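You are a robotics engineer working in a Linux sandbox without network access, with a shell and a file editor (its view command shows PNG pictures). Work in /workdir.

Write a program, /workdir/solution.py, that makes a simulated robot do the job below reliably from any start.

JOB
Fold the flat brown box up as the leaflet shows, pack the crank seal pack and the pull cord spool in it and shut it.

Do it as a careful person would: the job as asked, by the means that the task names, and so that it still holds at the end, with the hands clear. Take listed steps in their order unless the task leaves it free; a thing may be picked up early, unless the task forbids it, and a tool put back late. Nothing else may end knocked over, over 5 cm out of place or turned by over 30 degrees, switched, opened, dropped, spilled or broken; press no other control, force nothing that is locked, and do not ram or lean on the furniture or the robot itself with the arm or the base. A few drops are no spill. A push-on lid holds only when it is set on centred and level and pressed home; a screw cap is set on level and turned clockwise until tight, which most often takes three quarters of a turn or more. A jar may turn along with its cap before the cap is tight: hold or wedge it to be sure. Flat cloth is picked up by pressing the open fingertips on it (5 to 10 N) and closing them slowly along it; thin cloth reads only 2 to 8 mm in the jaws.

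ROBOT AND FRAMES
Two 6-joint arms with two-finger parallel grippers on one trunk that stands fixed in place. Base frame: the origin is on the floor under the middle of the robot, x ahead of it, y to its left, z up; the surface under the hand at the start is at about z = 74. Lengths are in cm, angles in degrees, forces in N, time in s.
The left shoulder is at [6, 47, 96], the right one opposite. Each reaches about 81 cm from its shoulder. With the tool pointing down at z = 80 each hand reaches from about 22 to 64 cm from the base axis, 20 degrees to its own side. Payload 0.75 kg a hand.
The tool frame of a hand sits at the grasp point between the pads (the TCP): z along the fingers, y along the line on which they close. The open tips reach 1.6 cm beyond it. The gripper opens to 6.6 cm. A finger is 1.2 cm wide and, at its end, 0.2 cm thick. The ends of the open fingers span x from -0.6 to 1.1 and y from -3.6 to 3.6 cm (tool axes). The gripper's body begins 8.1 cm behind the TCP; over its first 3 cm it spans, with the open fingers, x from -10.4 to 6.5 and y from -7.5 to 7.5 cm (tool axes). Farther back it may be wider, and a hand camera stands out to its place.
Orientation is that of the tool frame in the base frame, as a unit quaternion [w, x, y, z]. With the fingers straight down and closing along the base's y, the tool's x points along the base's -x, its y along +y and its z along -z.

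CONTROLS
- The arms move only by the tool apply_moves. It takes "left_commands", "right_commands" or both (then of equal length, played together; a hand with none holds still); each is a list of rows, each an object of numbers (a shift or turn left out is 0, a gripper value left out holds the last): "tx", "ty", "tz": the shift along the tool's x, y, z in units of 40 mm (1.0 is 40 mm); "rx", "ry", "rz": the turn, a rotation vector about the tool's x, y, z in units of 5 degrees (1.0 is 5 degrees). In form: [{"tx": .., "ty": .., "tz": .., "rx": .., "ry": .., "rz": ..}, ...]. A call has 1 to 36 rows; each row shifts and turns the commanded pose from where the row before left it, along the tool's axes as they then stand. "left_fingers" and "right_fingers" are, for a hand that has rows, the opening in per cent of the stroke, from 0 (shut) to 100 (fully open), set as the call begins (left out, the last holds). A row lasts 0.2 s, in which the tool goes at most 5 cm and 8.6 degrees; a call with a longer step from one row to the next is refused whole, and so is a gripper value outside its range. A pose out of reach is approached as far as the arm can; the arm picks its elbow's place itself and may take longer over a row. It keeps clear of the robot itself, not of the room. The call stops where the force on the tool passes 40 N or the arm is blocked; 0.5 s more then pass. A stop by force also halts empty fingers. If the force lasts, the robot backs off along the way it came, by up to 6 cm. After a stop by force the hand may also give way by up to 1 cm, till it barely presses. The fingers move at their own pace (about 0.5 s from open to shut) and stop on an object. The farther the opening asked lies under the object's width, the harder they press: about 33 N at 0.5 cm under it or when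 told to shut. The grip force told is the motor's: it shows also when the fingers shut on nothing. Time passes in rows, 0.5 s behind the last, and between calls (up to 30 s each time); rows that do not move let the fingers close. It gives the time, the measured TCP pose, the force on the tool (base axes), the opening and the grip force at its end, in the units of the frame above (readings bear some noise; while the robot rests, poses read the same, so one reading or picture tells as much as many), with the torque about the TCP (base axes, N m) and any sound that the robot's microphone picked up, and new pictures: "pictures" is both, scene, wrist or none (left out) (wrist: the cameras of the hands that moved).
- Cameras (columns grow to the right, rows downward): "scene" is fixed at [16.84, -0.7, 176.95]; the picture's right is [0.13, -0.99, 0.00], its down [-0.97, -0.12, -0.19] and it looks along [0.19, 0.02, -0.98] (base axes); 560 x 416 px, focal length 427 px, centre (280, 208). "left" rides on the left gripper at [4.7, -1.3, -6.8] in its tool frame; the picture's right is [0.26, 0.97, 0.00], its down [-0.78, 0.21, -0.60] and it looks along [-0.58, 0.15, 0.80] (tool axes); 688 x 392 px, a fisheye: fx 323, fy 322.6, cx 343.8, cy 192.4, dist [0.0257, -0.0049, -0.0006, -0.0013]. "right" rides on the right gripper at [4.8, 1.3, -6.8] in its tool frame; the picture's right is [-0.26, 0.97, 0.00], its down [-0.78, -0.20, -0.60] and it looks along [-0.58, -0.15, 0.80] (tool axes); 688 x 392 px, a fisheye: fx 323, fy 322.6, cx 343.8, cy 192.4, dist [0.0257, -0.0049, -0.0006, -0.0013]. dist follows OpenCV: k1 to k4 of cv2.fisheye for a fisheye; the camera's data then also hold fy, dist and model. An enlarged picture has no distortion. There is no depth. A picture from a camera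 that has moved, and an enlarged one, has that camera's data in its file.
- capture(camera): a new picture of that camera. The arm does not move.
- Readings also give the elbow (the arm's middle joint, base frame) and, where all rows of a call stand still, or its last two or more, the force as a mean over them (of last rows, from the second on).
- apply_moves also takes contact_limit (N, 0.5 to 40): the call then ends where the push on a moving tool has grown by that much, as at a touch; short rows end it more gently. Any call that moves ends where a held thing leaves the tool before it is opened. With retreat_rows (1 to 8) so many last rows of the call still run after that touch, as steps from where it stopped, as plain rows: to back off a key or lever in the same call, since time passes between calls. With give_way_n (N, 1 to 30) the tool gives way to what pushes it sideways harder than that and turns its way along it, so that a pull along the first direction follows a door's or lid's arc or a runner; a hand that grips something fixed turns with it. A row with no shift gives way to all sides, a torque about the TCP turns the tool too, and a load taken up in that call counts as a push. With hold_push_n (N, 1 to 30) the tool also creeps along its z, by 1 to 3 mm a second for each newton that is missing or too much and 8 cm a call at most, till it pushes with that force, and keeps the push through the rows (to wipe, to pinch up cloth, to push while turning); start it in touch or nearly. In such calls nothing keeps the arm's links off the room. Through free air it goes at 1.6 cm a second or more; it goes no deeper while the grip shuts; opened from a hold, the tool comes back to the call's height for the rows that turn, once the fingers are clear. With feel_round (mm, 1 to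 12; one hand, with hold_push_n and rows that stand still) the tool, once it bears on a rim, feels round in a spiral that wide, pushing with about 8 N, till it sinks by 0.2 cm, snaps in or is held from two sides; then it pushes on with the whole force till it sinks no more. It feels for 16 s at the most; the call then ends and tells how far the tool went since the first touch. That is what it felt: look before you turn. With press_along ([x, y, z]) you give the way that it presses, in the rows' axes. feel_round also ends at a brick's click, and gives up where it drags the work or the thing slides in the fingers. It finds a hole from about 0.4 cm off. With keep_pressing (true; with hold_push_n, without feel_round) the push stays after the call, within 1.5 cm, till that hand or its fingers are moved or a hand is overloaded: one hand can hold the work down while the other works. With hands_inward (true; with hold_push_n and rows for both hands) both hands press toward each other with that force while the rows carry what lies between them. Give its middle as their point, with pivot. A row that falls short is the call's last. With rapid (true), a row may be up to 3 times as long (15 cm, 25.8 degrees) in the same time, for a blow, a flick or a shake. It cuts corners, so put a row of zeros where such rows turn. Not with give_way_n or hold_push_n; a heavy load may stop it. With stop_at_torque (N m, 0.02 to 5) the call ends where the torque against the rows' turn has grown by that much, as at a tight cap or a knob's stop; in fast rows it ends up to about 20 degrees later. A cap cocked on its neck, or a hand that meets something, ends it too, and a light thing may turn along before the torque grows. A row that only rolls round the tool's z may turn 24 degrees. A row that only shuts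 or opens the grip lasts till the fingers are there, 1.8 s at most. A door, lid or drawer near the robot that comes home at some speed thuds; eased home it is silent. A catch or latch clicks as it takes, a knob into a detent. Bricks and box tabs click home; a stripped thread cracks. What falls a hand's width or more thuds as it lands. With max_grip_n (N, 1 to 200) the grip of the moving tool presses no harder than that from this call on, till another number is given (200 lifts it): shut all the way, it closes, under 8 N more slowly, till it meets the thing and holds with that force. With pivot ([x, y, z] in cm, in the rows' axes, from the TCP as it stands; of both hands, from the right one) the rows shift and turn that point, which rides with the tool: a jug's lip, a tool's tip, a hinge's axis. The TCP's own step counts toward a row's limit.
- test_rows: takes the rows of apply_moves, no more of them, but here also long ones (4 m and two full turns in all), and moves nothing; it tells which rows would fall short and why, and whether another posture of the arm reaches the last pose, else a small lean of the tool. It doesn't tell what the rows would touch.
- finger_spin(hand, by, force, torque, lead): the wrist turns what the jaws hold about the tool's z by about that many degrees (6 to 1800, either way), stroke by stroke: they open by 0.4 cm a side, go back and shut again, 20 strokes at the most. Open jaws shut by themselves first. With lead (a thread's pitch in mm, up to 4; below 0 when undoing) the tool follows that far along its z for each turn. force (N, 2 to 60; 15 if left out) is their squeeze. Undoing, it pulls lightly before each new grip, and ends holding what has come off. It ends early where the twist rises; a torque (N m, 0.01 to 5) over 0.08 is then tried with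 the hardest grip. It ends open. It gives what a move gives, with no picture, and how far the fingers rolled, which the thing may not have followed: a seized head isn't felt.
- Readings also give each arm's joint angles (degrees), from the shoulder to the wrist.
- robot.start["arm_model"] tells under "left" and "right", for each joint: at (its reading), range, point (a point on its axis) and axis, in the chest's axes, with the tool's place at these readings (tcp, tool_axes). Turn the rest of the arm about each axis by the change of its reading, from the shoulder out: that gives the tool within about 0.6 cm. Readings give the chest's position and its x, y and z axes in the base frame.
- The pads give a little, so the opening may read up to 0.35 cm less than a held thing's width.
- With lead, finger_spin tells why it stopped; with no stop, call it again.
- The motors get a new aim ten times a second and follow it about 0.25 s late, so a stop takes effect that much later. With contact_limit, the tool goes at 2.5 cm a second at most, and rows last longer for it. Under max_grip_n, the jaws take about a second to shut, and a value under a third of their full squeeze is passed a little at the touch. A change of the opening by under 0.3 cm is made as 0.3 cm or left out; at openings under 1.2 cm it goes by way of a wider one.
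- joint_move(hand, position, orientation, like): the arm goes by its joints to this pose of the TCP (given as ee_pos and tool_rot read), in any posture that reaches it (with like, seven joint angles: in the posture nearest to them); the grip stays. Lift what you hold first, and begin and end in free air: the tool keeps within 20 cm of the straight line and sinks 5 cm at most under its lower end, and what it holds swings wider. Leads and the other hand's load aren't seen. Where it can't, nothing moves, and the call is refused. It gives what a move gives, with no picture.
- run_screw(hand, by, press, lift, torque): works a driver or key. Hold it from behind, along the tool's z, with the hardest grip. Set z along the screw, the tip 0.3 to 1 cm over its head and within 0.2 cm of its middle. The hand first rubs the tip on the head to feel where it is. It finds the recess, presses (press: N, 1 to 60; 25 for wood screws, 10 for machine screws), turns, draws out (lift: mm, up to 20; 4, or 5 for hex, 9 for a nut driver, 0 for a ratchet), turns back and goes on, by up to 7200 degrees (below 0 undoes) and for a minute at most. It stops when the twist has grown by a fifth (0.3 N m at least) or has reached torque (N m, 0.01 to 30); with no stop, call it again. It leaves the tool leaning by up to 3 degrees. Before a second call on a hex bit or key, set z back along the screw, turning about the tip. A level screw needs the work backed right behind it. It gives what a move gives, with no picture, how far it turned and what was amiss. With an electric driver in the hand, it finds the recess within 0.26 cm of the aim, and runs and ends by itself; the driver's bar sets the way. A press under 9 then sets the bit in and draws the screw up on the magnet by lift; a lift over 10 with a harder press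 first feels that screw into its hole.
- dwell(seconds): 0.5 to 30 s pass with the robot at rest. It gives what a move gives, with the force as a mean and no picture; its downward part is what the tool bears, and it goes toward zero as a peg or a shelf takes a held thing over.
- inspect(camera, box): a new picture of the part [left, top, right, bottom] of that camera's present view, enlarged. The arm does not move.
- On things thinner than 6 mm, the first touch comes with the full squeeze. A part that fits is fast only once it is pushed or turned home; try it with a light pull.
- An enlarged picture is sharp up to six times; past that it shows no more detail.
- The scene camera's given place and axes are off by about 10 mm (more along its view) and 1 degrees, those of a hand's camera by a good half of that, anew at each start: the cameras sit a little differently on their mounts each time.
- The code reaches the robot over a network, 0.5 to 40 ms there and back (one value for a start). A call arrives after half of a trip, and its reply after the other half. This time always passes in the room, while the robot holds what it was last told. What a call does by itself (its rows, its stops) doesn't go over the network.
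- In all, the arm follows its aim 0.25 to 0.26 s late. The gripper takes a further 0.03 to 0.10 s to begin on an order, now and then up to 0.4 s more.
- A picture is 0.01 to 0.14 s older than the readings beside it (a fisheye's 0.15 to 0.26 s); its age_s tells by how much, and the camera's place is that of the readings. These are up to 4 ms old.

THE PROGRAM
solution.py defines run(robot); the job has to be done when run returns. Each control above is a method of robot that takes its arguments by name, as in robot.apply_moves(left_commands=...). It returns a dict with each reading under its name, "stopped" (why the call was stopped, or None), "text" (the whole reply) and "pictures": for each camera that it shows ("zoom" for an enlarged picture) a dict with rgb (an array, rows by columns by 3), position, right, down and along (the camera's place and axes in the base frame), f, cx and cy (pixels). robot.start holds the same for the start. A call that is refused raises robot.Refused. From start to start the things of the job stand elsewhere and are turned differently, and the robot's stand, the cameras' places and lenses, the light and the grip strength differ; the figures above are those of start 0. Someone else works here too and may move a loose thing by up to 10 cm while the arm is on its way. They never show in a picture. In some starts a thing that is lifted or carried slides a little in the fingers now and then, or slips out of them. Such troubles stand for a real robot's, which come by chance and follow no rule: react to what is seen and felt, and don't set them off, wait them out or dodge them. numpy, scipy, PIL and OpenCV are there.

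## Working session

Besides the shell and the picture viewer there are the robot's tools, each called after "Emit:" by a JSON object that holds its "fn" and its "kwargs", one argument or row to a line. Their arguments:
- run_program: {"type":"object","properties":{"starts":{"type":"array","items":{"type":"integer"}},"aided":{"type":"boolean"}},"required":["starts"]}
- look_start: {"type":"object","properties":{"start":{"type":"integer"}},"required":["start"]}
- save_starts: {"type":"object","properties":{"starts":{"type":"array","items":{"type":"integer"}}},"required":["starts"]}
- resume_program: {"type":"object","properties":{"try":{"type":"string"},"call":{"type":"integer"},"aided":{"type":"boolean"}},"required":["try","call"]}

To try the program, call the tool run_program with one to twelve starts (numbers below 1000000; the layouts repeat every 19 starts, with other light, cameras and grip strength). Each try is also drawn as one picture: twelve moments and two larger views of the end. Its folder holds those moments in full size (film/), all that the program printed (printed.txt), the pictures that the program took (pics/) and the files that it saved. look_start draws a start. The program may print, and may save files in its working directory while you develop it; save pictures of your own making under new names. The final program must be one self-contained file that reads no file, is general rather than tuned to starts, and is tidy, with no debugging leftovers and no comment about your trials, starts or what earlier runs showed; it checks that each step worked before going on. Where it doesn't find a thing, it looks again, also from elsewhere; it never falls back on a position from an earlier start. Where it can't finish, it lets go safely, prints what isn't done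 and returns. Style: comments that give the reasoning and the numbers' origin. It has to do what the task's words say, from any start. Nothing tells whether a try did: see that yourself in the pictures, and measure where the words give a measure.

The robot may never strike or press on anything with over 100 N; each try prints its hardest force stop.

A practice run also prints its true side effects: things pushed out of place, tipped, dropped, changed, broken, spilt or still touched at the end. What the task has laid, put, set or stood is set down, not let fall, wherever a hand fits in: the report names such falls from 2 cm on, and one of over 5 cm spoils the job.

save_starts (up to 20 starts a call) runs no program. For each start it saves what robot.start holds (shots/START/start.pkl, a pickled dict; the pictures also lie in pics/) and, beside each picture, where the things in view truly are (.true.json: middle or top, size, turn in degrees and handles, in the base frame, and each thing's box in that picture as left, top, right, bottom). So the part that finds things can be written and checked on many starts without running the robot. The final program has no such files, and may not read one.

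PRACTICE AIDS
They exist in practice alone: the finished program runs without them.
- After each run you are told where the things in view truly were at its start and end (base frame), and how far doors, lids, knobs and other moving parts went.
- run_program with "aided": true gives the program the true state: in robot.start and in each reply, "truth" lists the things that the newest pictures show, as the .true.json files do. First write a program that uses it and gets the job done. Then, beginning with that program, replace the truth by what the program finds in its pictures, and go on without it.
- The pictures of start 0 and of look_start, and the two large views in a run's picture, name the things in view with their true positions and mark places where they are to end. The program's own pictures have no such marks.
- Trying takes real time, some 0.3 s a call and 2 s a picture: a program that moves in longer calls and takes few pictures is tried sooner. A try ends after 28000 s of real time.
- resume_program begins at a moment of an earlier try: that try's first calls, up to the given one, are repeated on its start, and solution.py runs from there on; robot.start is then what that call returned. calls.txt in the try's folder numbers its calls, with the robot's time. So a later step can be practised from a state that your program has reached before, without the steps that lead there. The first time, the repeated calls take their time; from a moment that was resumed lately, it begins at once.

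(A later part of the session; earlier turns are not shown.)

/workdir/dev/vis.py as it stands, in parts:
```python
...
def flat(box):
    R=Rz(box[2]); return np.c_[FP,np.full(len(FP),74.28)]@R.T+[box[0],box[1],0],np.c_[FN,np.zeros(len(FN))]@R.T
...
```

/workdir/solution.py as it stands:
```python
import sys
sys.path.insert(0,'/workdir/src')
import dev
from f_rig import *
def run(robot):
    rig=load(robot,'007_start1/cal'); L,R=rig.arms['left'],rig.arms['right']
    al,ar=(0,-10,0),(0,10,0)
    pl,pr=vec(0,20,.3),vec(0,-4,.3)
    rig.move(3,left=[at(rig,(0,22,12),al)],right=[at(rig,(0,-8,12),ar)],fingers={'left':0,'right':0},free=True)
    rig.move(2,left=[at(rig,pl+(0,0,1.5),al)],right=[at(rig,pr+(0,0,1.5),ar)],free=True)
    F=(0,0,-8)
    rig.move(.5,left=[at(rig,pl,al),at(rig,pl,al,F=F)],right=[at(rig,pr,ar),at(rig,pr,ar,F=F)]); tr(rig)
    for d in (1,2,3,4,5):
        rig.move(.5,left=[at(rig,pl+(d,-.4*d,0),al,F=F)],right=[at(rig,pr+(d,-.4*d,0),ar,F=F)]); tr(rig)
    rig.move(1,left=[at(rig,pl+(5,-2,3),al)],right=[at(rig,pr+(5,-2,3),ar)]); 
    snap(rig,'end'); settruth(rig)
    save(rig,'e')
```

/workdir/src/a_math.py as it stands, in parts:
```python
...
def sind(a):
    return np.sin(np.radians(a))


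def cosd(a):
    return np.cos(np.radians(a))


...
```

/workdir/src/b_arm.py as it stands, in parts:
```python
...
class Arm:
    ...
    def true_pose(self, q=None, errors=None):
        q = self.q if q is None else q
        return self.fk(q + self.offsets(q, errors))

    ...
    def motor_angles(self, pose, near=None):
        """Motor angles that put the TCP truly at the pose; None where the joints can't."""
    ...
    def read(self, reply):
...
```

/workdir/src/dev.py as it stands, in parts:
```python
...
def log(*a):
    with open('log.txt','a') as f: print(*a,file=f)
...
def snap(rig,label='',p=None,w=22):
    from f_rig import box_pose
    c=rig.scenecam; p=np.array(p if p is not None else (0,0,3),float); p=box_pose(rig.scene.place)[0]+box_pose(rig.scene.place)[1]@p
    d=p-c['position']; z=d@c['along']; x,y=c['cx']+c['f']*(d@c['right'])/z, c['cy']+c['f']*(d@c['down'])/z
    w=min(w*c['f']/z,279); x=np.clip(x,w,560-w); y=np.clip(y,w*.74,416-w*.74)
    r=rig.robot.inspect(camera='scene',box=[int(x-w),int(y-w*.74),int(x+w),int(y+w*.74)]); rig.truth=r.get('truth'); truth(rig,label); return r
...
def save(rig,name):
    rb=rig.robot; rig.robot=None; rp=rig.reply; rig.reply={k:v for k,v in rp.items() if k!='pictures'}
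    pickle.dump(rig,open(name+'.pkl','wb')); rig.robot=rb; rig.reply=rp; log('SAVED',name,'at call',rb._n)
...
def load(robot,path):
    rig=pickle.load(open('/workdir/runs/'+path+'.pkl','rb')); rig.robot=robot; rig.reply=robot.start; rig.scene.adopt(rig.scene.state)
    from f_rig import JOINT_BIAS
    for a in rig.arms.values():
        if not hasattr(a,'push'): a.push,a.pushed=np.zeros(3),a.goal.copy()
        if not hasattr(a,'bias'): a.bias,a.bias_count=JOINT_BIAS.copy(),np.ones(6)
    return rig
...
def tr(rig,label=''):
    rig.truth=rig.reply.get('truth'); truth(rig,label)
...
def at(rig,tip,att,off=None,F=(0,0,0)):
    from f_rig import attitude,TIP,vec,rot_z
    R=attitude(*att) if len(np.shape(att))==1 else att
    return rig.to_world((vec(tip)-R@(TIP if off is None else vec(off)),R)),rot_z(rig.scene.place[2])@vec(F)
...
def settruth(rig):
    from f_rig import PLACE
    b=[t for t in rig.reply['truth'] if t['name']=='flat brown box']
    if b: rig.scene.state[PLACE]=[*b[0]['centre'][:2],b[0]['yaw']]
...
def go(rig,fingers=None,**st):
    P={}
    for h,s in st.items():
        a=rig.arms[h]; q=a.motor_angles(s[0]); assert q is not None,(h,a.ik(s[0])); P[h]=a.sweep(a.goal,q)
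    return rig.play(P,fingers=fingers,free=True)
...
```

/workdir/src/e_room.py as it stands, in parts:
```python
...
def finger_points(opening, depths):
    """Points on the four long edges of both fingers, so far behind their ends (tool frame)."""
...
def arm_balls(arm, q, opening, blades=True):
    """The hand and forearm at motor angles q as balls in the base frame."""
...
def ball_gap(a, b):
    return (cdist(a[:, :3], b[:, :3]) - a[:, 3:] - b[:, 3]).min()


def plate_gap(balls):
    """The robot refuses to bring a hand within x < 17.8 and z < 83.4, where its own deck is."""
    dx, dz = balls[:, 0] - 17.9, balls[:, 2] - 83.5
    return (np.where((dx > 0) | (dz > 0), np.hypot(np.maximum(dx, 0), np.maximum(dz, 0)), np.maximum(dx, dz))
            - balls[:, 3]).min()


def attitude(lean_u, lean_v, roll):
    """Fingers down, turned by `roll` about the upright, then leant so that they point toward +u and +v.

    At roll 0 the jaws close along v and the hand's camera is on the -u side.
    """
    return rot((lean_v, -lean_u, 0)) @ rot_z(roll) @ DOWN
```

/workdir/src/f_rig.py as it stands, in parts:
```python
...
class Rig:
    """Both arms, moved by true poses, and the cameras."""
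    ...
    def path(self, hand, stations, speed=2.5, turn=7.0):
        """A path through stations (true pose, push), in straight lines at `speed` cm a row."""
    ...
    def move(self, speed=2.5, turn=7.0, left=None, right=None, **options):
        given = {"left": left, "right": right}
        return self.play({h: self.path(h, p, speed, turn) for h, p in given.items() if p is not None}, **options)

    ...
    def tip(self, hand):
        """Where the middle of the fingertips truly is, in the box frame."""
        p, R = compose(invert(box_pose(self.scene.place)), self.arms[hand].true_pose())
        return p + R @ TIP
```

```bash
cd /workdir && cat > dev/dry.py <<'E'
"""dry run of solution.py: the arms follow perfectly, no pictures"""
import sys,runpy,builtins,os,numpy as np
sys.path.insert(0,'/workdir/src')
os.makedirs('/tmp/dry',exist_ok=True); os.chdir('/tmp/dry')
import dev,f_rig
from f_rig import *
class RB:
    start={'time_s':0,'text':'','stopped':None}; _n=0
    def apply_moves(s,**k): s._n+=1; s.k=k; return {'time_s':0,'text':'','stopped':None}
    def dwell(s,**k): return {'time_s':0,'text':'','stopped':None}
def take(self,reply):
    self.reply=reply
    for h,a in self.arms.items():
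        a.q=a.goal.copy(); a.read_pose=a.fk(a.q)
        if h+'_fingers' in self.robot.k: a.opening=self.robot.k[h+'_fingers']*.066
Rig.take=take; Arm.learn_lag=lambda *a:None
def tracer(rig,paths):
    from f_rig import arm_balls
    n=len(next(iter(paths.values()))); worst=(99,);pl=99
    for i in range(n):
        B={h:arm_balls(a,paths[h][i][0] if h in paths else a.goal,a.opening) for h,a in rig.arms.items()}
        worst=min(worst,(ball_gap(B['left'],B['right']),)); pl=min(pl,*[plate_gap(b) for b in B.values()])
    if worst[0]<1.5 or pl<.5 or '-v' in sys.argv: print('#',rig.robot._n,n,'hands %.1f plate %.1f'%(worst[0],pl),{h:(rig.tip(h).round(1).tolist(),rig.arms[h].q.round().astype(int).tolist()) for h in paths})
builtins.trace=tracer
for n in 'snap tr save settruth look truth'.split(): setattr(builtins,n,lambda *a,**k:None)
builtins.log=print; builtins.DRY=True
runpy.run_path('/workdir/solution.py')['run'](RB())
print('dry ok')
E
python3 - <<'E'
import sys
sys.path.insert(0,'/workdir/src')
import dev
from f_rig import *
class RB: start=None
rig=load(RB,'007_start1/cal'); L=rig.arms['left']
print(L.goal, L.ik(at(rig,(0,22,12),(0,-10,0))[0]), L.errors)
E
```

```text
[ -41.8    -3.94  163.54  151.62   20.78 -165.65] [-20.61  -3.02 132.41 -12.59  47.47 -14.06] [-1.2   0.62 -0.76  2.64  0.08  0.27  0.15 -0.02 -0.49 -0.04 -0.08  0.02 -0.04]
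```

```bash
cd /workdir && python3 - <<'E'
s=open('solution.py').read()
s=s.replace("rig.move(3,left=[at(rig,(0,22,12),al)],right=[at(rig,(0,-8,12),ar)],fingers={'left':0,'right':0},free=True)","go(rig,left=at(rig,(0,22,12),al),right=at(rig,(0,-8,12),ar),fingers={'left':0,'right':0})")
open('solution.py','w').write(s)
E
python3 dev/dry.py
```

```text
dry ok
```

Emit:
{"fn": "resume_program", "kwargs": {
  "try": "007_start1",
  "call": 15,
  "aided": true
}}

```text
start 1: the program ran to its end; ended at 35 s after 10 calls; force stops 0; side effects: none; picture: runs/018_start1/film.png
truly, at the start (base frame, cm): flat brown box middle [32.0, 11.5, 74.1], turned 2.0 degrees; crank seal pack middle [30.2, -30.9, 74.9], turned -1.0 degrees; flat brown box inside top [32.0, 11.6, 74.3], turned 2.0 degrees; pull cord spool middle [34.4, -18.1, 75.0], turned -73.0 degrees; flat brown box front wall middle [32.4, 0.9, 74.1], turned to -0.0 degrees (shut 90.0, open 0.0); flat brown box wall top middle [32.4, -2.3, 74.1], turned to -0.0 degrees (shut 90.0, open 0.0); flat brown box left front ear middle [20.8, 0.9, 74.1], turned to -0.0 degrees (shut 90.0, open 0.0); flat brown box left side middle [20.5, 11.1, 74.1], turned to -0.0 degrees (shut 90.0, open 0.0); flat brown box inner wall middle [32.5, -5.5, 74.1], turned to -0.0 degrees (shut 90.0, open 0.0); flat brown box right front ear middle [43.9, 1.5, 74.1], turned to -0.0 degrees (shut 90.0, open 0.0); flat brown box right side middle [43.6, 11.8, 74.1], turned to -0.0 degrees (shut 90.0, open 0.0); flat brown box back wall middle [31.7, 22.0, 74.1], turned to -0.0 degrees (shut 90.0, open 0.0); flat brown box left back ear middle [20.2, 21.4, 74.1], turned to 0.0 degrees (shut 90.0, open 0.0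); flat brown box right back ear middle [43.3, 22.1, 74.1], turned to 0.0 degrees (shut 90.0, open 0.0); flat brown box lid middle [31.4, 32.1, 74.1], turned to 0.0 degrees (shut 90.0, open 0.0); flat brown box left lid wing middle [21.0, 32.1, 74.1], turned to 0.0 degrees (shut 90.0, open 0.0)
truly, at the end (base frame, cm): flat brown box middle [36.0, 10.2, 74.2], turned 1.0 degrees; crank seal pack middle [30.2, -30.9, 74.9], turned -1.0 degrees; flat brown box inside top [36.0, 10.3, 74.3], turned 1.0 degrees; pull cord spool middle [34.4, -18.1, 75.0], turned -73.0 degrees; flat brown box lid middle [35.7, 30.8, 74.2], turned to -0.0 degrees (shut 90.0, open 0.0); flat brown box front wall middle [36.2, -0.4, 74.2], turned to 0.0 degrees (shut 90.0, open 0.0); flat brown box right lid wing middle [46.1, 31.3, 74.2], turned to 0.1 degrees (shut 90.0, open 0.0); flat brown box back wall middle [35.8, 20.7, 74.2], turned to 0.0 degrees (shut 90.0, open 0.0); flat brown box wall top middle [36.3, -3.7, 74.2], turned to 0.0 degrees (shut 90.0, open 0.0); flat brown box lid flap middle [35.5, 40.4, 74.2], turned to 0.1 degrees (shut 90.0, open 0.0); flat brown box right side middle [47.6, 10.4, 74.2], turned to 0.0 degrees (shut 90.0, open 0.0); flat brown box right front ear middle [47.8, 0.1, 74.2], turned to 0.0 degrees (shut 90.0, open 0.0); flat brown box left lid wing middle [25.2, 30.9, 74.2], turned to 0.2 degrees (shut 90.0, open 0.0); flat brown box inner wall middle [36.4, -6.8, 74.2], turned to -0.0 degrees (shut 90.0, open 0.0); flat brown box left side middle [24.5, 9.9, 74.2], turned to 0.1 degrees (shut 90.0, open 0.0); flat brown box right back ear middle [47.4, 20.6, 74.2], turned to 0.0 degrees (shut 90.0, open 0.0)
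truly, parts that move: flat brown box front wall turns from 90 (shut) to 0 (open) degrees: -0 at the start, -0 to -0 on the way, 0 at the end; flat brown box wall top turns from 90 (shut) to 0 (open) degrees: -0 at the start, -0 to -0 on the way, 0 at the end; flat brown box left front ear turns from 90 (shut) to 0 (open) degrees: -0 at the start, -0 to -0 on the way, 0 at the end; flat brown box left side turns from 90 (shut) to 0 (open) degrees: -0 at the start, -0 to 0.1 on the way, 0.1 at the end; flat brown box inner wall turns from 90 (shut) to 0 (open) degrees: -0 at the start, -0 to -0 on the way, -0 at the end; flat brown box right front ear turns from 90 (shut) to 0 (open) degrees: -0 at the start, -0 to -0 on the way, 0 at the end; flat brown box right side turns from 90 (shut) to 0 (open) degrees: -0 at the start, -0 to -0 on the way, 0 at the end; flat brown box back wall turns from 90 (shut) to 0 (open) degrees: -0 at the start, -0 to -0 on the way, 0 at the end
```

```bash
cd /workdir && cat $(ls -d runs/* | tail -1)/log.txt | cut -c1-220
```

```text
#2 t24.1 L[-0. 22. 12.] e[-0.11  0.04 -0.13] F[-5  1 -2] o0.0 R[-0. -8. 12.] e[ 0.11 -0.13 -0.27] F[-4 -5  0] o0.0
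#3 t26.0 L[-0.  20.   1.8] e[ 0.04 -0.25 -0.14] F[0 1 3] o0.0 R[-0.  -4.   1.8] e[ 0.24 -0.09 -0.19] F[ -6 -11   2] o0.0
#4 t27.8 L[-0.  20.   0.3] e[-0.28 -0.17 -0.12] F[-1  1 12] o0.0 R[-0.  -4.   0.3] e[ 0.07 -0.06 -0.07] F[ 4  5 12] o0.0
TRUTH  ([32.0, 11.5, 74.1], 2.0, 0) {}
#5 t28.9 L[ 1.  19.6  0.3] e[-0.77 -0.01 -0.13] F[-12   7  15] o0.0 R[ 1.  -4.4  0.3] e[-0.68  0.11 -0.1 ] F[-9 -9 12] o0.0
TRUTH  ([32.3, 11.3, 74.1], 1.0, 0) {}
#6 t30.1 L[ 2.  19.2  0.3] e[-0.71 -0.05 -0.12] F[-11   6  13] o0.0 R[ 2.  -4.8  0.3] e[-0.83  0.24 -0.05] F[-10  -9  12] o0.0
TRUTH  ([33.2, 11.0, 74.1], 1.0, 0) {}
#7 t31.2 L[ 3.  18.8  0.3] e[-0.7  -0.04 -0.13] F[-10   6  12] o0.0 R[ 3.  -5.2  0.3] e[-0.95  0.32 -0.06] F[-11 -10  11] o0.0
TRUTH  ([34.1, 10.7, 74.1], 1.0, 0) {}
#8 t32.3 L[ 4.  18.4  0.3] e[-0.7  -0.02 -0.1 ] F[-8  4  7] o0.0 R[ 4.  -5.6  0.3] e[-1.    0.35 -0.09] F[-10  -8  13] o0.0
TRUTH  ([34.9, 10.5, 74.1], 1.0, 0) {}
#9 t33.5 L[ 5.  18.   0.3] e[-0.72  0.01 -0.13] F[-9  4 11] o0.0 R[ 5.  -6.   0.3] e[-0.92  0.4  -0.05] F[-11  -8  10] o0.0
TRUTH  ([35.9, 10.2, 74.1], 1.0, 0) {}
#10 t34.8 L[ 5.  18.   3.3] e[-0.04  0.    0.15] F[-1  0 -4] o0.0 R[ 5.  -6.   3.3] e[0.19 0.28 0.29] F[ 5  8 -4] o0.0
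TRUTH end ([36.0, 10.2, 74.2], 1.0, 0) {}
SAVED e at call 11
```

```bash
cd /workdir
cat > solution.py <<'E'
import sys
sys.path.insert(0,'/workdir/src')
import dev
from f_rig import *
def run(robot):
    rig=load(robot,'018_start1/e'); L,R=rig.arms['left'],rig.arms['right']
    al,ar=(0,-15,0),(10,35,0); o=vec(.9,0,1.6); v=2
    H=lambda z,f=0: at(rig,(-3,v,z),ar,F=(0,0,-f))
    go(rig,left=at(rig,(15.2,v,3),al,o),right=H(3))
    rig.move(.6,left=[at(rig,(15.2,v,0),al,o,F=(0,0,-3))],right=[H(.3),H(.3,24)])
    def arc(a,N=0,T=0,r=5.77,dz=0): return at(rig,(8.65+r*cosd(a),v,r*sind(a)+dz),al,o,F=vec(-cosd(a),0,-sind(a))*N+vec(-sind(a),0,cosd(a))*T)
    rig.move(.3,left=[at(rig,(14.4,v,0),al,o,F=(-3,0,-3)),arc(0,16)]); tr(rig,'push')
    for a,N in ((8,16),(16,16),(24,16),(32,15),(40,13),(48,11),(56,9),(64,7)):
        rig.move(.4,left=[arc(a,N,min(a*.24,4.5),dz=-.004*a)]); tr(rig,a)
    rig.move(.4,left=[arc(60,0,0,r=6.3,dz=-.5),at(rig,(14,v,3),al,o)]); snap(rig,'off')
    save(rig,'e')
E
python3 dev/dry.py
```

```text
dry ok
```

Emit:
{"fn": "resume_program", "kwargs": {
  "try": "018_start1",
  "call": 25,
  "aided": true
}}

```text
start 1: the program ran to its end; ended at 53 s after 13 calls; force stops 0; side effects: pb is still touched; picture: runs/019_start1/film.png
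truly, at the start (base frame, cm): flat brown box middle [32.0, 11.5, 74.1], turned 2.0 degrees; crank seal pack middle [30.2, -30.9, 74.9], turned -1.0 degrees; flat brown box inside top [32.0, 11.6, 74.3], turned 2.0 degrees; pull cord spool middle [34.4, -18.1, 75.0], turned -73.0 degrees; flat brown box front wall middle [32.4, 0.9, 74.1], turned to -0.0 degrees (shut 90.0, open 0.0); flat brown box wall top middle [32.4, -2.3, 74.1], turned to -0.0 degrees (shut 90.0, open 0.0); flat brown box left front ear middle [20.8, 0.9, 74.1], turned to -0.0 degrees (shut 90.0, open 0.0); flat brown box left side middle [20.5, 11.1, 74.1], turned to -0.0 degrees (shut 90.0, open 0.0); flat brown box inner wall middle [32.5, -5.5, 74.1], turned to -0.0 degrees (shut 90.0, open 0.0); flat brown box right front ear middle [43.9, 1.5, 74.1], turned to -0.0 degrees (shut 90.0, open 0.0); flat brown box right side middle [43.6, 11.8, 74.1], turned to -0.0 degrees (shut 90.0, open 0.0); flat brown box back wall middle [31.7, 22.0, 74.1], turned to -0.0 degrees (shut 90.0, open 0.0); flat brown box left back ear middle [20.2, 21.4, 74.1], turned to 0.0 degrees (shut 90.0, open 0.0); flat brown box right back ear middle [43.3, 22.1, 74.1], turned to 0.0 degrees (shut 90.0, open 0.0); flat brown box lid middle [31.4, 32.1, 74.1], turned to 0.0 degrees (shut 90.0, open 0.0); flat brown box left lid wing middle [21.0, 32.1, 74.1], turned to 0.0 degrees (shut 90.0, open 0.0)
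truly, at the end (base frame, cm): flat brown box middle [35.7, 10.1, 74.1], turned 2.0 degrees; crank seal pack middle [30.2, -30.9, 74.9], turned -1.0 degrees; flat brown box inside top [35.6, 10.2, 74.3], turned 2.0 degrees; pull cord spool middle [34.4, -18.1, 75.0], turned -73.0 degrees; flat brown box right side middle [47.2, 10.4, 74.2], turned to 0.0 degrees (shut 90.0, open 0.0); flat brown box left side middle [24.1, 9.7, 74.2], turned to 0.1 degrees (shut 90.0, open 0.0); flat brown box right back ear middle [46.9, 20.7, 74.2], turned to 0.1 degrees (shut 90.0, open 0.0); flat brown box back wall middle [35.4, 20.6, 74.1], turned to 0.1 degrees (shut 90.0, open 0.0); flat brown box front wall middle [36.0, -0.5, 74.2], turned to 0.0 degrees (shut 90.0, open 0.0); flat brown box left back ear middle [23.8, 20.0, 74.2], turned to 0.1 degrees (shut 90.0, open 0.0); flat brown box right front ear middle [47.5, 0.1, 74.2], turned to 0.0 degrees (shut 90.0, open 0.0); flat brown box left front ear middle [24.4, -0.5, 74.2], turned to 0.0 degrees (shut 90.0, open 0.0); flat brown box wall top middle [36.0, -3.7, 74.2], turned to -0.0 degrees (shut 90.0, open 0.0); flat brown box inner wall middle [36.1, -6.9, 74.2], turned to -0.0 degrees (shut 90.0, open 0.0); flat brown box right lid wing middle [45.5, 31.3, 74.2], turned to 0.1 degrees (shut 90.0, open 0.0); flat brown box lid middle [35.1, 30.7, 74.2], turned to -0.1 degrees (shut 90.0, open 0.0)
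truly, parts that move: flat brown box front wall turns from 90 (shut) to 0 (open) degrees: -0 at the start, -0 to -0 on the way, 0 at the end; flat brown box wall top turns from 90 (shut) to 0 (open) degrees: -0 at the start, -0 to -0 on the way, -0 at the end; flat brown box left front ear turns from 90 (shut) to 0 (open) degrees: -0 at the start, -0 to -0 on the way, 0 at the end; flat brown box left side turns from 90 (shut) to 0 (open) degrees: -0 at the start, -0 to 0.1 on the way, 0.1 at the end; flat brown box inner wall turns from 90 (shut) to 0 (open) degrees: -0 at the start, -0 to -0 on the way, -0 at the end; flat brown box right front ear turns from 90 (shut) to 0 (open) degrees: -0 at the start, -0 to -0 on the way, 0 at the end; flat brown box right side turns from 90 (shut) to 0 (open) degrees: -0 at the start, -0 to 8.7 on the way, 0 at the end; flat brown box back wall turns from 90 (shut) to 0 (open) degrees: -0 at the start, -0 to 0.1 on the way, 0.1 at the end
```

```bash
cd /workdir && cat $(ls -d runs/* | tail -1)/log.txt | cut -c1-220
```

```text
#2 t37.0 L[15.69  2.    3.  ] e[-0.03 -0.02  0.11] F[-9  6  0] o0.0 R[-3.  2.  3.] e[-0.03  0.01 -0.22] F[ 5  9 -4] o0.0
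#3 t40.4 L[15.69  2.   -0.  ] e[-0.23 -0.05  0.03] F[ 1  0 10] o0.0 R[-3.   2.   0.3] e[-0.08 -0.07  0.02] F[ 9 19 24] o0.0
#4 t42.5 L[14.91  2.   -0.  ] e[-0.22  0.05  0.03] F[19  0  4] o0.0
TRUTH push ([35.8, 10.1, 74.1], 2.0, 0) {}
#5 t43.7 L[14.85  2.    0.77] e[-0.33  0.08  0.1 ] F[25 -5 -3] o0.0
TRUTH 8 ([35.7, 10.1, 74.1], 2.0, 0) {'+side': 8.7}
#6 t44.6 L[14.69  2.    1.53] e[-2.57 -1.21 -0.61] F[ 5 -5 -2] o0.0
TRUTH 16 ([35.7, 10.1, 74.1], 2.0, 0) {}
#7 t45.5 L[14.41  2.    2.25] e[-2.83 -0.96 -1.34] F[ 8 -6 -4] o0.0
TRUTH 24 ([35.7, 10.1, 74.1], 2.0, 0) {}
#8 t46.5 L[14.03  2.    2.93] e[-2.72 -0.83 -1.47] F[ 8 -6 -4] o0.0
TRUTH 32 ([35.7, 10.1, 74.1], 2.0, 0) {}
#9 t47.4 L[13.56  2.    3.55] e[-2.34 -0.61 -1.41] F[ 8 -6 -3] o0.0
TRUTH 40 ([35.7, 10.1, 74.1], 2.0, 0) {}
#10 t48.4 L[13.    2.    4.09] e[-1.96 -0.43 -1.22] F[ 8 -6 -4] o0.0
TRUTH 48 ([35.7, 10.1, 74.1], 2.0, 0) {}
#11 t49.3 L[12.37  2.    4.56] e[-1.63 -0.3  -1.05] F[ 9 -6 -2] o0.0
TRUTH 56 ([35.7, 10.1, 74.1], 2.0, 0) {}
#12 t50.2 L[11.67  2.    4.93] e[-1.32 -0.15 -0.77] F[ 8 -5 -3] o0.0
TRUTH 64 ([35.7, 10.1, 74.1], 2.0, 0) {}
#13 t53.0 L[14.49  2.    3.  ] e[-0.15  0.02  0.08] F[-9  5  1] o0.0
TRUTH off ([35.7, 10.1, 74.1], 2.0, 0) {}
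SAVED e at call 14
```

```bash
cd /workdir && cat > solution.py <<'E'
import sys
sys.path.insert(0,'/workdir/src')
import dev
from f_rig import *
def run(robot):
    rig=load(robot,'018_start1/e'); L,R=rig.arms['left'],rig.arms['right']
    ar=(10,35,0); v=4
    H=lambda z,f=0: at(rig,(-3,v,z),ar,F=(0,0,-f))
    go(rig,left=at(rig,(14,v,4),(0,-20,0)),right=H(3))
    rig.move(.6,right=[H(.3),H(.3,24)])
    V=[('A',(-14,-20,0),(.9,.25,1.6),0),('B',(-24,-20,0),(.9,.25,1.6),0),('C',(-8,-20,-90),(.9,3.3,1.6),6.6),('D',(-18,-20,-90),(.9,3.3,1.6),6.6),('E',(-8,0,-90),(.41,3.3,1.6),6.6)]
    for name,al,o,op in V:
      o=vec(o); Rm=attitude(*al); P=finger_points(op,[0]); W=P@Rm.T
      if op: P=P[(W[:,0]>0)&(np.abs(P[:,1])<3.4)]
      else: P=P[P[:,0]>.5]
      o=P[(P@Rm.T)[:,2].argmin()]; log(name,o)
      for N in (11,16):
        go(rig,left=at(rig,(15.2,v,3),al,o),fingers={'left':op})
        if not hasattr(__builtins__,'DRY') and 'truth' in rig.reply: settruth(rig)
        def arc(a,N=0,T=0,r=5.77,dz=0): return at(rig,(8.65+r*cosd(a),v,r*sind(a)+dz),al,o,F=vec(-cosd(a),0,-sind(a))*N+vec(-sind(a),0,cosd(a))*T)
        rig.move(.5,left=[at(rig,(15.2,v,0),al,o,F=(0,0,-3)),at(rig,(14.4,v,0),al,o,F=(-3,0,-3)),arc(0,N),arc(8,N,2),arc(16,N,3.8)]); tr(rig,(name,N))
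        rig.take(robot.dwell(seconds=3)); tr(rig,'3s')
        rig.move(.8,left=[arc(12,0,0,r=6.5),at(rig,(15.2,v,3),al,o)])
E
python3 dev/dry.py
```

```text
A [0.9  0.26 1.6 ]
B [0.9  0.26 1.6 ]Traceback (most recent call last):
  File "/workdir/dev/dry.py", line 27, in <module>
    runpy.run_path('/workdir/solution.py')['run'](RB())
    ~~~~~~~~~~~~~~~~~~~~~~~~~~~~~~~~~~~~~~~~~~~~~^^^^^^
  File "/workdir/solution.py", line 18, in run
    go(rig,left=at(rig,(15.2,v,3),al,o),fingers={'left':op})
    ~~^^^^^^^^^^^^^^^^^^^^^^^^^^^^^^^^^^^^^^^^^^^^^^^^^^^^^^
  File "/workdir/src/dev.py", line 78, in go
    a=rig.arms[h]; q=a.motor_angles(s[0]); assert q is not None,(h,a.ik(s[0])); P[h]=a.sweep(a.goal,q)
                                                  ^^^^^^^^^^^^^
AssertionError: ('left', array([-25.12,  72.65,  25.21, -28.4 ,  95.31, -25.47]))
```

Emit:
{"fn": "resume_program", "kwargs": {
  "try": "018_start1",
  "call": 25,
  "aided": true
}}

```text
start 1: the program crashed; ended at 61 s after 10 calls; force stops 0; side effects: pb is still touched; picture: runs/020_start1/film.png
truly, at the start (base frame, cm): flat brown box middle [32.0, 11.5, 74.1], turned 2.0 degrees; crank seal pack middle [30.2, -30.9, 74.9], turned -1.0 degrees; flat brown box inside top [32.0, 11.6, 74.3], turned 2.0 degrees; pull cord spool middle [34.4, -18.1, 75.0], turned -73.0 degrees; flat brown box front wall middle [32.4, 0.9, 74.1], turned to -0.0 degrees (shut 90.0, open 0.0); flat brown box wall top middle [32.4, -2.3, 74.1], turned to -0.0 degrees (shut 90.0, open 0.0); flat brown box left front ear middle [20.8, 0.9, 74.1], turned to -0.0 degrees (shut 90.0, open 0.0); flat brown box left side middle [20.5, 11.1, 74.1], turned to -0.0 degrees (shut 90.0, open 0.0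); flat brown box inner wall middle [32.5, -5.5, 74.1], turned to -0.0 degrees (shut 90.0, open 0.0); flat brown box right front ear middle [43.9, 1.5, 74.1], turned to -0.0 degrees (shut 90.0, open 0.0); flat brown box right side middle [43.6, 11.8, 74.1], turned to -0.0 degrees (shut 90.0, open 0.0); flat brown box back wall middle [31.7, 22.0, 74.1], turned to -0.0 degrees (shut 90.0, open 0.0); flat brown box left back ear middle [20.2, 21.4, 74.1], turned to 0.0 degrees (shut 90.0, open 0.0); flat brown box right back ear middle [43.3, 22.1, 74.1], turned to 0.0 degrees (shut 90.0, open 0.0); flat brown box lid middle [31.4, 32.1, 74.1], turned to 0.0 degrees (shut 90.0, open 0.0); flat brown box left lid wing middle [21.0, 32.1, 74.1], turned to 0.0 degrees (shut 90.0, open 0.0)
truly, at the end (base frame, cm): flat brown box middle [35.9, 10.0, 74.1], turned 1.0 degrees; crank seal pack middle [30.2, -30.9, 74.9], turned -1.0 degrees; flat brown box inside top [35.9, 10.1, 74.3], turned 1.0 degrees; pull cord spool middle [34.4, -18.1, 75.0], turned -73.0 degrees; flat brown box right side middle [47.5, 10.2, 74.2], turned to 0.0 degrees (shut 90.0, open 0.0); flat brown box back wall middle [35.7, 20.5, 74.1], turned to 0.1 degrees (shut 90.0, open 0.0); flat brown box right back ear middle [47.3, 20.4, 74.2], turned to 0.6 degrees (shut 90.0, open 0.0); flat brown box left side middle [24.3, 9.8, 74.2], turned to 0.1 degrees (shut 90.0, open 0.0); flat brown box left back ear middle [24.2, 20.0, 74.2], turned to 0.1 degrees (shut 90.0, open 0.0); flat brown box front wall middle [36.1, -0.6, 74.2], turned to 0.0 degrees (shut 90.0, open 0.0); flat brown box left front ear middle [24.5, -0.5, 74.2], turned to 0.0 degrees (shut 90.0, open 0.0); flat brown box right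 front ear middle [47.6, -0.1, 74.2], turned to 0.0 degrees (shut 90.0, open 0.0); flat brown box wall top middle [36.1, -3.9, 74.2], turned to -0.0 degrees (shut 90.0, open 0.0); flat brown box lid middle [35.5, 30.6, 74.2], turned to -0.1 degrees (shut 90.0, open 0.0); flat brown box right lid wing middle [45.9, 31.1, 74.2], turned to 0.1 degrees (shut 90.0, open 0.0); flat brown box left lid wing middle [25.1, 30.7, 74.2], turned to 0.2 degrees (shut 90.0, open 0.0)
truly, parts that move: flat brown box front wall turns from 90 (shut) to 0 (open) degrees: -0 at the start, -0 to 0.1 on the way, 0 at the end; flat brown box wall top turns from 90 (shut) to 0 (open) degrees: -0 at the start, -0 to -0 on the way, -0 at the end; flat brown box left front ear turns from 90 (shut) to 0 (open) degrees: -0 at the start, -0 to -0 on the way, 0 at the end; flat brown box left side turns from 90 (shut) to 0 (open) degrees: -0 at the start, -0 to 0.1 on the way, 0.1 at the end; flat brown box inner wall turns from 90 (shut) to 0 (open) degrees: -0 at the start, -0 to -0 on the way, -0 at the end; flat brown box right front ear turns from 90 (shut) to 0 (open) degrees: -0 at the start, -0 to -0 on the way, 0 at the end; flat brown box right side turns from 90 (shut) to 0 (open) degrees: -0 at the start, -0 to -0 on the way, 0 at the end; flat brown box back wall turns from 90 (shut) to 0 (open) degrees: -0 at the start, -0 to 0.1 on the way, 0.1 at the end
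Traceback (most recent call last):
  File "solution.py", line 18, in run
    go(rig,left=at(rig,(15.2,v,3),al,o),fingers={'left':op})
    ~~^^^^^^^^^^^^^^^^^^^^^^^^^^^^^^^^^^^^^^^^^^^^^^^^^^^^^^
  File "/workdir/src/dev.py", line 78, in go
    a=rig.arms[h]; q=a.motor_angles(s[0]); assert q is not None,(h,a.ik(s[0])); P[h]=a.sweep(a.goal,q)
                                                  ^^^^^^^^^^^^^
AssertionError: ('left', array([-25.33,  72.61,  25.29, -28.44,  95.18, -25.64]))
```

```bash
cd /workdir && cat $(ls -d runs/* | tail -1)/log.txt | grep -B1 -A1 "TRUTH (" | grep -v '^--' | cut -c1-150
```

```text
#5 t44.8 L[14.68  3.74  1.56] e[-1.77 -1.01 -0.56] F[ 9 -5 -5] o0.0
TRUTH ('A', 11) ([36.0, 10.0, 74.1], 1.0, 0) {}
TRUTH 3s ([35.9, 10.0, 74.1], 1.0, 0) {}
#9 t55.1 L[14.68  3.74  1.56] e[-2.49 -1.03 -1.01] F[ 9 -6 -3] o0.0
TRUTH ('A', 16) ([35.9, 10.0, 74.1], 1.0, 0) {'+back ear': 0.6}
TRUTH 3s ([35.9, 10.0, 74.1], 1.0, 0) {'+back ear': 0.6}
```

```bash
cd /workdir && cat > solution.py <<'E'
import sys
sys.path.insert(0,'/workdir/src')
import dev
from f_rig import *
def run(robot):
    rig=load(robot,'018_start1/e'); L,R=rig.arms['left'],rig.arms['right']
    go(rig,left=at(rig,(0,26,14),(0,-10,0)))
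    for op,lean,roll in [(0,0,0),(0,20,0),(0,45,0),(0,45,45),(0,45,90),(0,20,90),(0,20,135),(0,45,135),(0,45,180),(0,45,-45),(0,45,-90),(0,20,-90),(6.6,0,-90),(6.6,20,-90),(6.6,45,-90),(6.6,20,0),(6.6,45,0)]:
        al=(0,lean,roll); Rm=attitude(*al); P=finger_points(op,[0]); o=P[(P@Rm.T)[:,2].argmin()]
        p=vec(0,-2,.3)
        if R.motor_angles(at(rig,p,al,o)[0]) is None: continue
        go(rig,right=at(rig,p+(0,0,2.5),al,o),fingers={'right':op})
        rig.move(.5,right=[at(rig,p,al,o),at(rig,p,al,o,F=(0,0,-7))],wait=1)
        q,Rr=R.true_pose(); log('SUP',op,lean,roll,'down in tool',-Rr[2],'gap %.2f'%((q+P@Rr.T)[:,2].min()-74.3),R.force)
        rig.move(1.5,right=[at(rig,p+(0,0,2.5),al,o)])
E
python3 dev/dry.py | tail -3
```

```text
SUP 6.6 20 0 down in tool [-0.   -0.34  0.94] gap -0.00 [ 4.4  7.9 -3.7]
SUP 6.6 45 0 down in tool [-0.   -0.71  0.71] gap -0.00 [ 4.4  7.9 -3.7]
dry ok
```

Emit:
{"fn": "resume_program", "kwargs": {
  "try": "018_start1",
  "call": 25
}}

```text
start 1: the program ran to its end; ended at 114 s after 43 calls; force stops 0; side effects: none; picture: runs/021_start1/film.png
truly, at the start (base frame, cm): flat brown box middle [32.0, 11.5, 74.1], turned 2.0 degrees; crank seal pack middle [30.2, -30.9, 74.9], turned -1.0 degrees; flat brown box inside top [32.0, 11.6, 74.3], turned 2.0 degrees; pull cord spool middle [34.4, -18.1, 75.0], turned -73.0 degrees; flat brown box front wall middle [32.4, 0.9, 74.1], turned to -0.0 degrees (shut 90.0, open 0.0); flat brown box wall top middle [32.4, -2.3, 74.1], turned to -0.0 degrees (shut 90.0, open 0.0); flat brown box left front ear middle [20.8, 0.9, 74.1], turned to -0.0 degrees (shut 90.0, open 0.0); flat brown box left side middle [20.5, 11.1, 74.1], turned to -0.0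 degrees (shut 90.0, open 0.0); flat brown box inner wall middle [32.5, -5.5, 74.1], turned to -0.0 degrees (shut 90.0, open 0.0); flat brown box right front ear middle [43.9, 1.5, 74.1], turned to -0.0 degrees (shut 90.0, open 0.0); flat brown box right side middle [43.6, 11.8, 74.1], turned to -0.0 degrees (shut 90.0, open 0.0); flat brown box back wall middle [31.7, 22.0, 74.1], turned to -0.0 degrees (shut 90.0, open 0.0); flat brown box left back ear middle [20.2, 21.4, 74.1], turned to 0.0 degrees (shut 90.0, open 0.0); flat brown box right back ear middle [43.3, 22.1, 74.1], turned to 0.0 degrees (shut 90.0, open 0.0); flat brown box lid middle [31.4, 32.1, 74.1], turned to 0.0 degrees (shut 90.0, open 0.0); flat brown box left lid wing middle [21.0, 32.1, 74.1], turned to 0.0 degrees (shut 90.0, open 0.0)
truly, at the end (base frame, cm): flat brown box middle [34.7, 7.7, 74.2], turned 0.0 degrees; crank seal pack middle [30.2, -30.9, 74.9], turned -1.0 degrees; flat brown box inside top [34.7, 7.8, 74.3], turned 0.0 degrees; pull cord spool middle [34.4, -18.1, 75.0], turned -73.0 degrees; flat brown box back wall middle [34.7, 18.2, 74.1], turned to 0.0 degrees (shut 90.0, open 0.0); flat brown box right side middle [46.2, 7.6, 74.2], turned to 0.1 degrees (shut 90.0, open 0.0); flat brown box front wall middle [34.6, -2.9, 74.2], turned to -0.0 degrees (shut 90.0, open 0.0); flat brown box left side middle [23.1, 7.7, 74.2], turned to 0.1 degrees (shut 90.0, open 0.0); flat brown box right back ear middle [46.3, 17.8, 74.2], turned to 0.0 degrees (shut 90.0, open 0.0); flat brown box lid flap middle [34.9, 37.9, 74.2], turned to 0.1 degrees (shut 90.0, open 0.0); flat brown box wall top middle [34.6, -6.2, 74.1], turned to 0.0 degrees (shut 90.0, open 0.0);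 flat brown box left back ear middle [23.2, 18.0, 74.2], turned to 0.0 degrees (shut 90.0, open 0.0); flat brown box right front ear middle [46.1, -2.7, 74.2], turned to 0.0 degrees (shut 90.0, open 0.0); flat brown box lid middle [34.8, 28.3, 74.1], turned to -0.0 degrees (shut 90.0, open 0.0); flat brown box left front ear middle [23.0, -2.5, 74.2], turned to 0.0 degrees (shut 90.0, open 0.0); flat brown box inner wall middle [34.6, -9.3, 74.2], turned to 0.0 degrees (shut 90.0, open 0.0)
truly, parts that move: flat brown box front wall turns from 90 (shut) to 0 (open) degrees: -0 at the start, -0 to 0.1 on the way, -0 at the end; flat brown box wall top turns from 90 (shut) to 0 (open) degrees: -0 at the start, -0 to -0 on the way, 0 at the end; flat brown box left front ear turns from 90 (shut) to 0 (open) degrees: -0 at the start, -0 to -0 on the way, 0 at the end; flat brown box left side turns from 90 (shut) to 0 (open) degrees: -0 at the start, -0 to 0.1 on the way, 0.1 at the end; flat brown box inner wall turns from 90 (shut) to 0 (open) degrees: -0 at the start, -0 to -0 on the way, 0 at the end; flat brown box right front ear turns from 90 (shut) to 0 (open) degrees: -0 at the start, -0 to -0 on the way, 0 at the end; flat brown box right side turns from 90 (shut) to 0 (open) degrees: -0 at the start, -0 to 0.1 on the way, 0.1 at the end; flat brown box back wall turns from 90 (shut) to 0 (open) degrees: -0 at the start, -0 to -0 on the way, 0 at the end
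```

```bash
cd /workdir && cat $(ls -d runs/* | tail -1)/log.txt | grep SUP | cut -c1-150
```

```text
SUP 0 20 0 down in tool [-0.   -0.34  0.94] gap -0.15 [ 4.7  9.  13.4]
SUP 0 45 0 down in tool [-0.   -0.7   0.71] gap -0.20 [2.3 5.8 9.3]
SUP 0 45 45 down in tool [ 0.5  -0.5   0.71] gap -0.15 [3.5 5.4 8.6]
SUP 0 45 90 down in tool [0.7  0.   0.71] gap -0.05 [3.6 4.  9.6]
SUP 0 20 90 down in tool [0.34 0.   0.94] gap -0.08 [ 6.   8.4 13.9]
SUP 0 20 135 down in tool [0.24 0.24 0.94] gap -0.15 [ 4.3  6.  13.3]
SUP 0 45 135 down in tool [0.49 0.5  0.71] gap -0.15 [-1.2  1.9 12.1]
SUP 0 45 -45 down in tool [-0.5  -0.5   0.71] gap -0.10 [2.8 4.6 8.6]
SUP 0 45 -90 down in tool [-0.71 -0.01  0.71] gap 0.05 [3.3 5.  9.6]
SUP 0 20 -90 down in tool [-0.34  0.    0.94] gap 0.01 [2.5 1.9 8.4]
SUP 6.6 20 -90 down in tool [-0.34  0.    0.94] gap -0.05 [ 8.3  8.7 13. ]
SUP 6.6 45 -90 down in tool [-0.71  0.    0.71] gap 0.05 [ 4.9  5.1 11.3]
SUP 6.6 20 0 down in tool [-0.01 -0.34  0.94] gap -0.13 [ 2.7  4.3 12.5]
SUP 6.6 45 0 down in tool [ 0.   -0.7   0.71] gap -0.17 [ 3.6  4.1 10.9]
```

```bash
cd /workdir
cat > solution.py <<'E'
import sys
sys.path.insert(0,'/workdir/src')
import dev
from f_rig import *
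def run(robot):
    rig=load(robot,'007_start1/cal'); L,R=rig.arms['left'],rig.arms['right']
    ar=(10,40,0); v=2
    H=lambda z,f=0: at(rig,(-3,v,z),ar,F=(0,0,-f))
    go(rig,left=at(rig,(14,v,6),(0,-20,0)),right=H(4),fingers={'left':0,'right':0})
    rig.move(.6,right=[H(.3),H(.3,24)])
    V=[('A',(-14,0,0),0),('B',(-22,0,0),0),('C',(-8,-20,-90),6.6),('D',(-20,-20,-90),6.6),('E',(-10,0,-90),6.6),('F',(-24,0,-90),0),('G',(-20,0,-90),6.6)]
    for name,al,op in V:
      Rm=attitude(*al); P=finger_points(op,[0]); W=P@Rm.T
      if op: P=P[(W[:,0]>0)&(np.abs(P[:,1])<3.4)]
      else: P=P[W[:,0]<W[:,0].min()+.05]
      W=P@Rm.T; o=P[W[:,2]<W[:,2].min()+.03].mean(0); log(name,o)
      for N in (13,):
        if L.motor_angles(at(rig,(15.2,v,3),al,o)[0]) is None: log('no ik'); continue
        go(rig,left=at(rig,(15.2,v,3),al,o),fingers={'left':op})
        settruth(rig)
        def arc(a,N=0,T=0,r=5.77,dz=0): return at(rig,(8.65+r*cosd(a),v,r*sind(a)+dz),al,o,F=vec(-cosd(a),0,-sind(a))*N+vec(-sind(a),0,cosd(a))*T)
        rig.move(.5,left=[at(rig,(15.2,v,-.1),al,o,F=(0,0,-4))])
        rig.move(.3,left=[at(rig,(14.4,v,-.1),al,o,F=(-3,0,-4)),arc(0,N,-3)])
        rig.move(.3,left=[arc(0,N),arc(8,N,2),arc(16,N,3.8)]); tr(rig,(name,N))
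        rig.take(robot.dwell(seconds=3)); tr(rig,'3s')
        rig.move(.8,left=[arc(12,0,0,r=6.5),at(rig,(15.2,v,3),al,o)])
E
python3 dev/dry.py | tail -12
```

```text
# 1 18 hands 8.0 plate 0.3 {'left': ([14.0, 2.0, 6.0], [-31, 36, 87, -25, 48, -21]), 'right': ([-3.0, 2.0, 4.0], [65, 48, 78, 31, 16, 44])}
A [0.9 0.  1.6]
B [0.9 0.  1.6]
no ik
C [0.9 3.3 1.6]
D [0.9 3.3 1.6]
E [0.41 3.3  1.6 ]
F [ 0.41 -0.26  1.6 ]
no ik
G [0.41 3.3  1.6 ]
dry ok
```

Emit:
{"fn": "resume_program", "kwargs": {
  "try": "007_start1",
  "call": 15,
  "aided": true
}}

```text
start 1: the program ran to its end; ended at 95 s after 32 calls; force stops 0; side effects: pb is still touched; picture: runs/022_start1/film.png
truly, at the start (base frame, cm): flat brown box middle [32.0, 11.5, 74.1], turned 2.0 degrees; crank seal pack middle [30.2, -30.9, 74.9], turned -1.0 degrees; flat brown box inside top [32.0, 11.6, 74.3], turned 2.0 degrees; pull cord spool middle [34.4, -18.1, 75.0], turned -73.0 degrees; flat brown box front wall middle [32.4, 0.9, 74.1], turned to -0.0 degrees (shut 90.0, open 0.0); flat brown box wall top middle [32.4, -2.3, 74.1], turned to -0.0 degrees (shut 90.0, open 0.0); flat brown box left front ear middle [20.8, 0.9, 74.1], turned to -0.0 degrees (shut 90.0, open 0.0); flat brown box left side middle [20.5, 11.1, 74.1], turned to -0.0 degrees (shut 90.0, open 0.0); flat brown box inner wall middle [32.5, -5.5, 74.1], turned to -0.0 degrees (shut 90.0, open 0.0); flat brown box right front ear middle [43.9, 1.5, 74.1], turned to -0.0 degrees (shut 90.0, open 0.0); flat brown box right side middle [43.6, 11.8, 74.1], turned to -0.0 degrees (shut 90.0, open 0.0); flat brown box back wall middle [31.7, 22.0, 74.1], turned to -0.0 degrees (shut 90.0, open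 0.0); flat brown box left back ear middle [20.2, 21.4, 74.1], turned to 0.0 degrees (shut 90.0, open 0.0); flat brown box right back ear middle [43.3, 22.1, 74.1], turned to 0.0 degrees (shut 90.0, open 0.0); flat brown box lid middle [31.4, 32.1, 74.1], turned to 0.0 degrees (shut 90.0, open 0.0); flat brown box left lid wing middle [21.0, 32.1, 74.1], turned to 0.0 degrees (shut 90.0, open 0.0)
truly, at the end (base frame, cm): flat brown box middle [31.6, 11.1, 74.1], turned 2.0 degrees; crank seal pack middle [30.2, -30.9, 74.9], turned -1.0 degrees; flat brown box inside top [31.6, 11.2, 74.3], turned 2.0 degrees; pull cord spool middle [34.4, -18.1, 75.0], turned -73.0 degrees; flat brown box right side middle [43.1, 11.4, 74.8], turned to 12.3 degrees (shut 90.0, open 0.0); flat brown box left side middle [20.1, 10.8, 74.2], turned to 0.1 degrees (shut 90.0, open 0.0); flat brown box right back ear middle [42.8, 21.6, 74.8], turned to 0.1 degrees (shut 90.0, open 0.0); flat brown box back wall middle [31.4, 21.6, 74.1], turned to 0.1 degrees (shut 90.0, open 0.0); flat brown box front wall middle [31.9, 0.5, 74.2], turned to -0.0 degrees (shut 90.0, open 0.0); flat brown box right front ear middle [43.4, 1.1, 74.8], turned to 0.0 degrees (shut 90.0, open 0.0); flat brown box left back ear middle [19.8, 21.0, 74.2], turned to 0.1 degrees (shut 90.0, open 0.0); flat brown box left front ear middle [20.4, 0.5, 74.2], turned to -0.0 degrees (shut 90.0, open 0.0); flat brown box wall top middle [32.0, -2.7, 74.2], turned to -0.0 degrees (shut 90.0, open 0.0); flat brown box inner wall middle [32.1, -5.9, 74.2], turned to -0.0 degrees (shut 90.0, open 0.0); flat brown box right lid wing middle [41.5, 32.3, 74.2], turned to -0.0 degrees (shut 90.0, open 0.0); flat brown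 box lid middle [31.1, 31.7, 74.2], turned to -0.1 degrees (shut 90.0, open 0.0)
truly, parts that move: flat brown box front wall turns from 90 (shut) to 0 (open) degrees: -0 at the start, -0 to -0 on the way, -0 at the end; flat brown box wall top turns from 90 (shut) to 0 (open) degrees: -0 at the start, -0 to -0 on the way, -0 at the end; flat brown box left front ear turns from 90 (shut) to 0 (open) degrees: -0 at the start, -0 to -0 on the way, -0 at the end; flat brown box left side turns from 90 (shut) to 0 (open) degrees: -0 at the start, -0 to 0.1 on the way, 0.1 at the end; flat brown box inner wall turns from 90 (shut) to 0 (open) degrees: -0 at the start, -0 to -0 on the way, -0 at the end; flat brown box right front ear turns from 90 (shut) to 0 (open) degrees: -0 at the start, -0 to -0 on the way, 0 at the end; flat brown box right side turns from 90 (shut) to 0 (open) degrees: -0 at the start, -0.1 to 27.1 on the way, 12.3 at the end; flat brown box back wall turns from 90 (shut) to 0 (open) degrees: -0 at the start, -0 to 0.1 on the way, 0.1 at the end
```

```bash
cd /workdir && cat $(ls -d runs/* | tail -1)/log.txt | grep -B3 -A1 "TRUTH (" | grep -v '^--' | cut -c1-150
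```

```text
#5 t31.5 L[15.68  2.   -0.22] e[-0.09  0.11  0.35] F[ 3  1 18] o0.0
#6 t33.5 L[14.9   2.   -0.12] e[-0.14 -0.11  0.31] F[14  0 10] o0.0
#7 t35.6 L[14.67  2.    1.47] e[-1.93 -1.08 -0.56] F[ 9 -8 -4] o0.0
TRUTH ('A', 13) ([31.9, 11.3, 74.1], 2.0, 0) {'+side': 0.6}
TRUTH 3s ([31.9, 11.3, 74.1], 2.0, 0) {'+side': 0.6}
#11 t46.5 L[11.94  1.62  0.52] e[-0.24  0.34  0.15] F[-5  8 12] o6.5
#12 t48.5 L[11.16  1.62  0.62] e[-0.01  0.2  -0.02] F[19 -2  8] o6.6
#13 t50.6 L[10.94  1.62  2.21] e[-0.03  0.17  0.01] F[20 -2 -4] o6.6
TRUTH ('C', 13) ([31.8, 11.2, 74.1], 2.0, 0) {'+side': 16.6}
TRUTH 3s ([31.8, 11.2, 74.1], 2.0, 0) {'+side': 17.8}
#17 t59.2 L[12.13  1.74  1.17] e[-0.16  0.15  0.2 ] F[-5  5 11] o6.5
#18 t61.1 L[11.35  1.74  1.27] e[-0.1  0.1  0.1] F[12  3  8] o6.6
#19 t63.3 L[11.12  1.74  2.86] e[-0.18  0.1   0.03] F[19 -4 -4] o6.6
TRUTH ('D', 13) ([31.7, 11.1, 74.1], 2.0, 0) {'+side': 19.7}
TRUTH 3s ([31.7, 11.1, 74.1], 2.0, 0) {'+side': 21.2}
#23 t72.2 L[11.95  2.    0.47] e[-0.1   0.25  0.06] F[-7  7 11] o6.5
#24 t74.2 L[11.17  2.    0.57] e[-0.23  0.09 -0.01] F[12  1  7] o6.6
#25 t76.3 L[10.95  2.    2.16] e[-0.41  0.09 -0.07] F[14 -1 -2] o6.6
TRUTH ('E', 13) ([31.7, 11.1, 74.1], 2.0, 0) {'+side': 23.2}
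TRUTH 3s ([31.7, 11.1, 74.1], 2.0, 0) {'+side': 24.2}
#29 t84.9 L[12.1   2.    1.03] e[0.02 0.05 0.15] F[-10   8  10] o6.5
#30 t86.8 L[11.32  2.    1.13] e[-0.49 -0.24  0.1 ] F[19 -8  9] o6.6
#31 t88.9 L[11.1   2.    2.72] e[-0.73 -0.2  -0.06] F[11 -1 -3] o6.6
TRUTH ('G', 13) ([31.6, 11.1, 74.1], 2.0, 0) {'+side': 25.7}
TRUTH 3s ([31.6, 11.1, 74.1], 2.0, 0) {'+side': 27.1}
```

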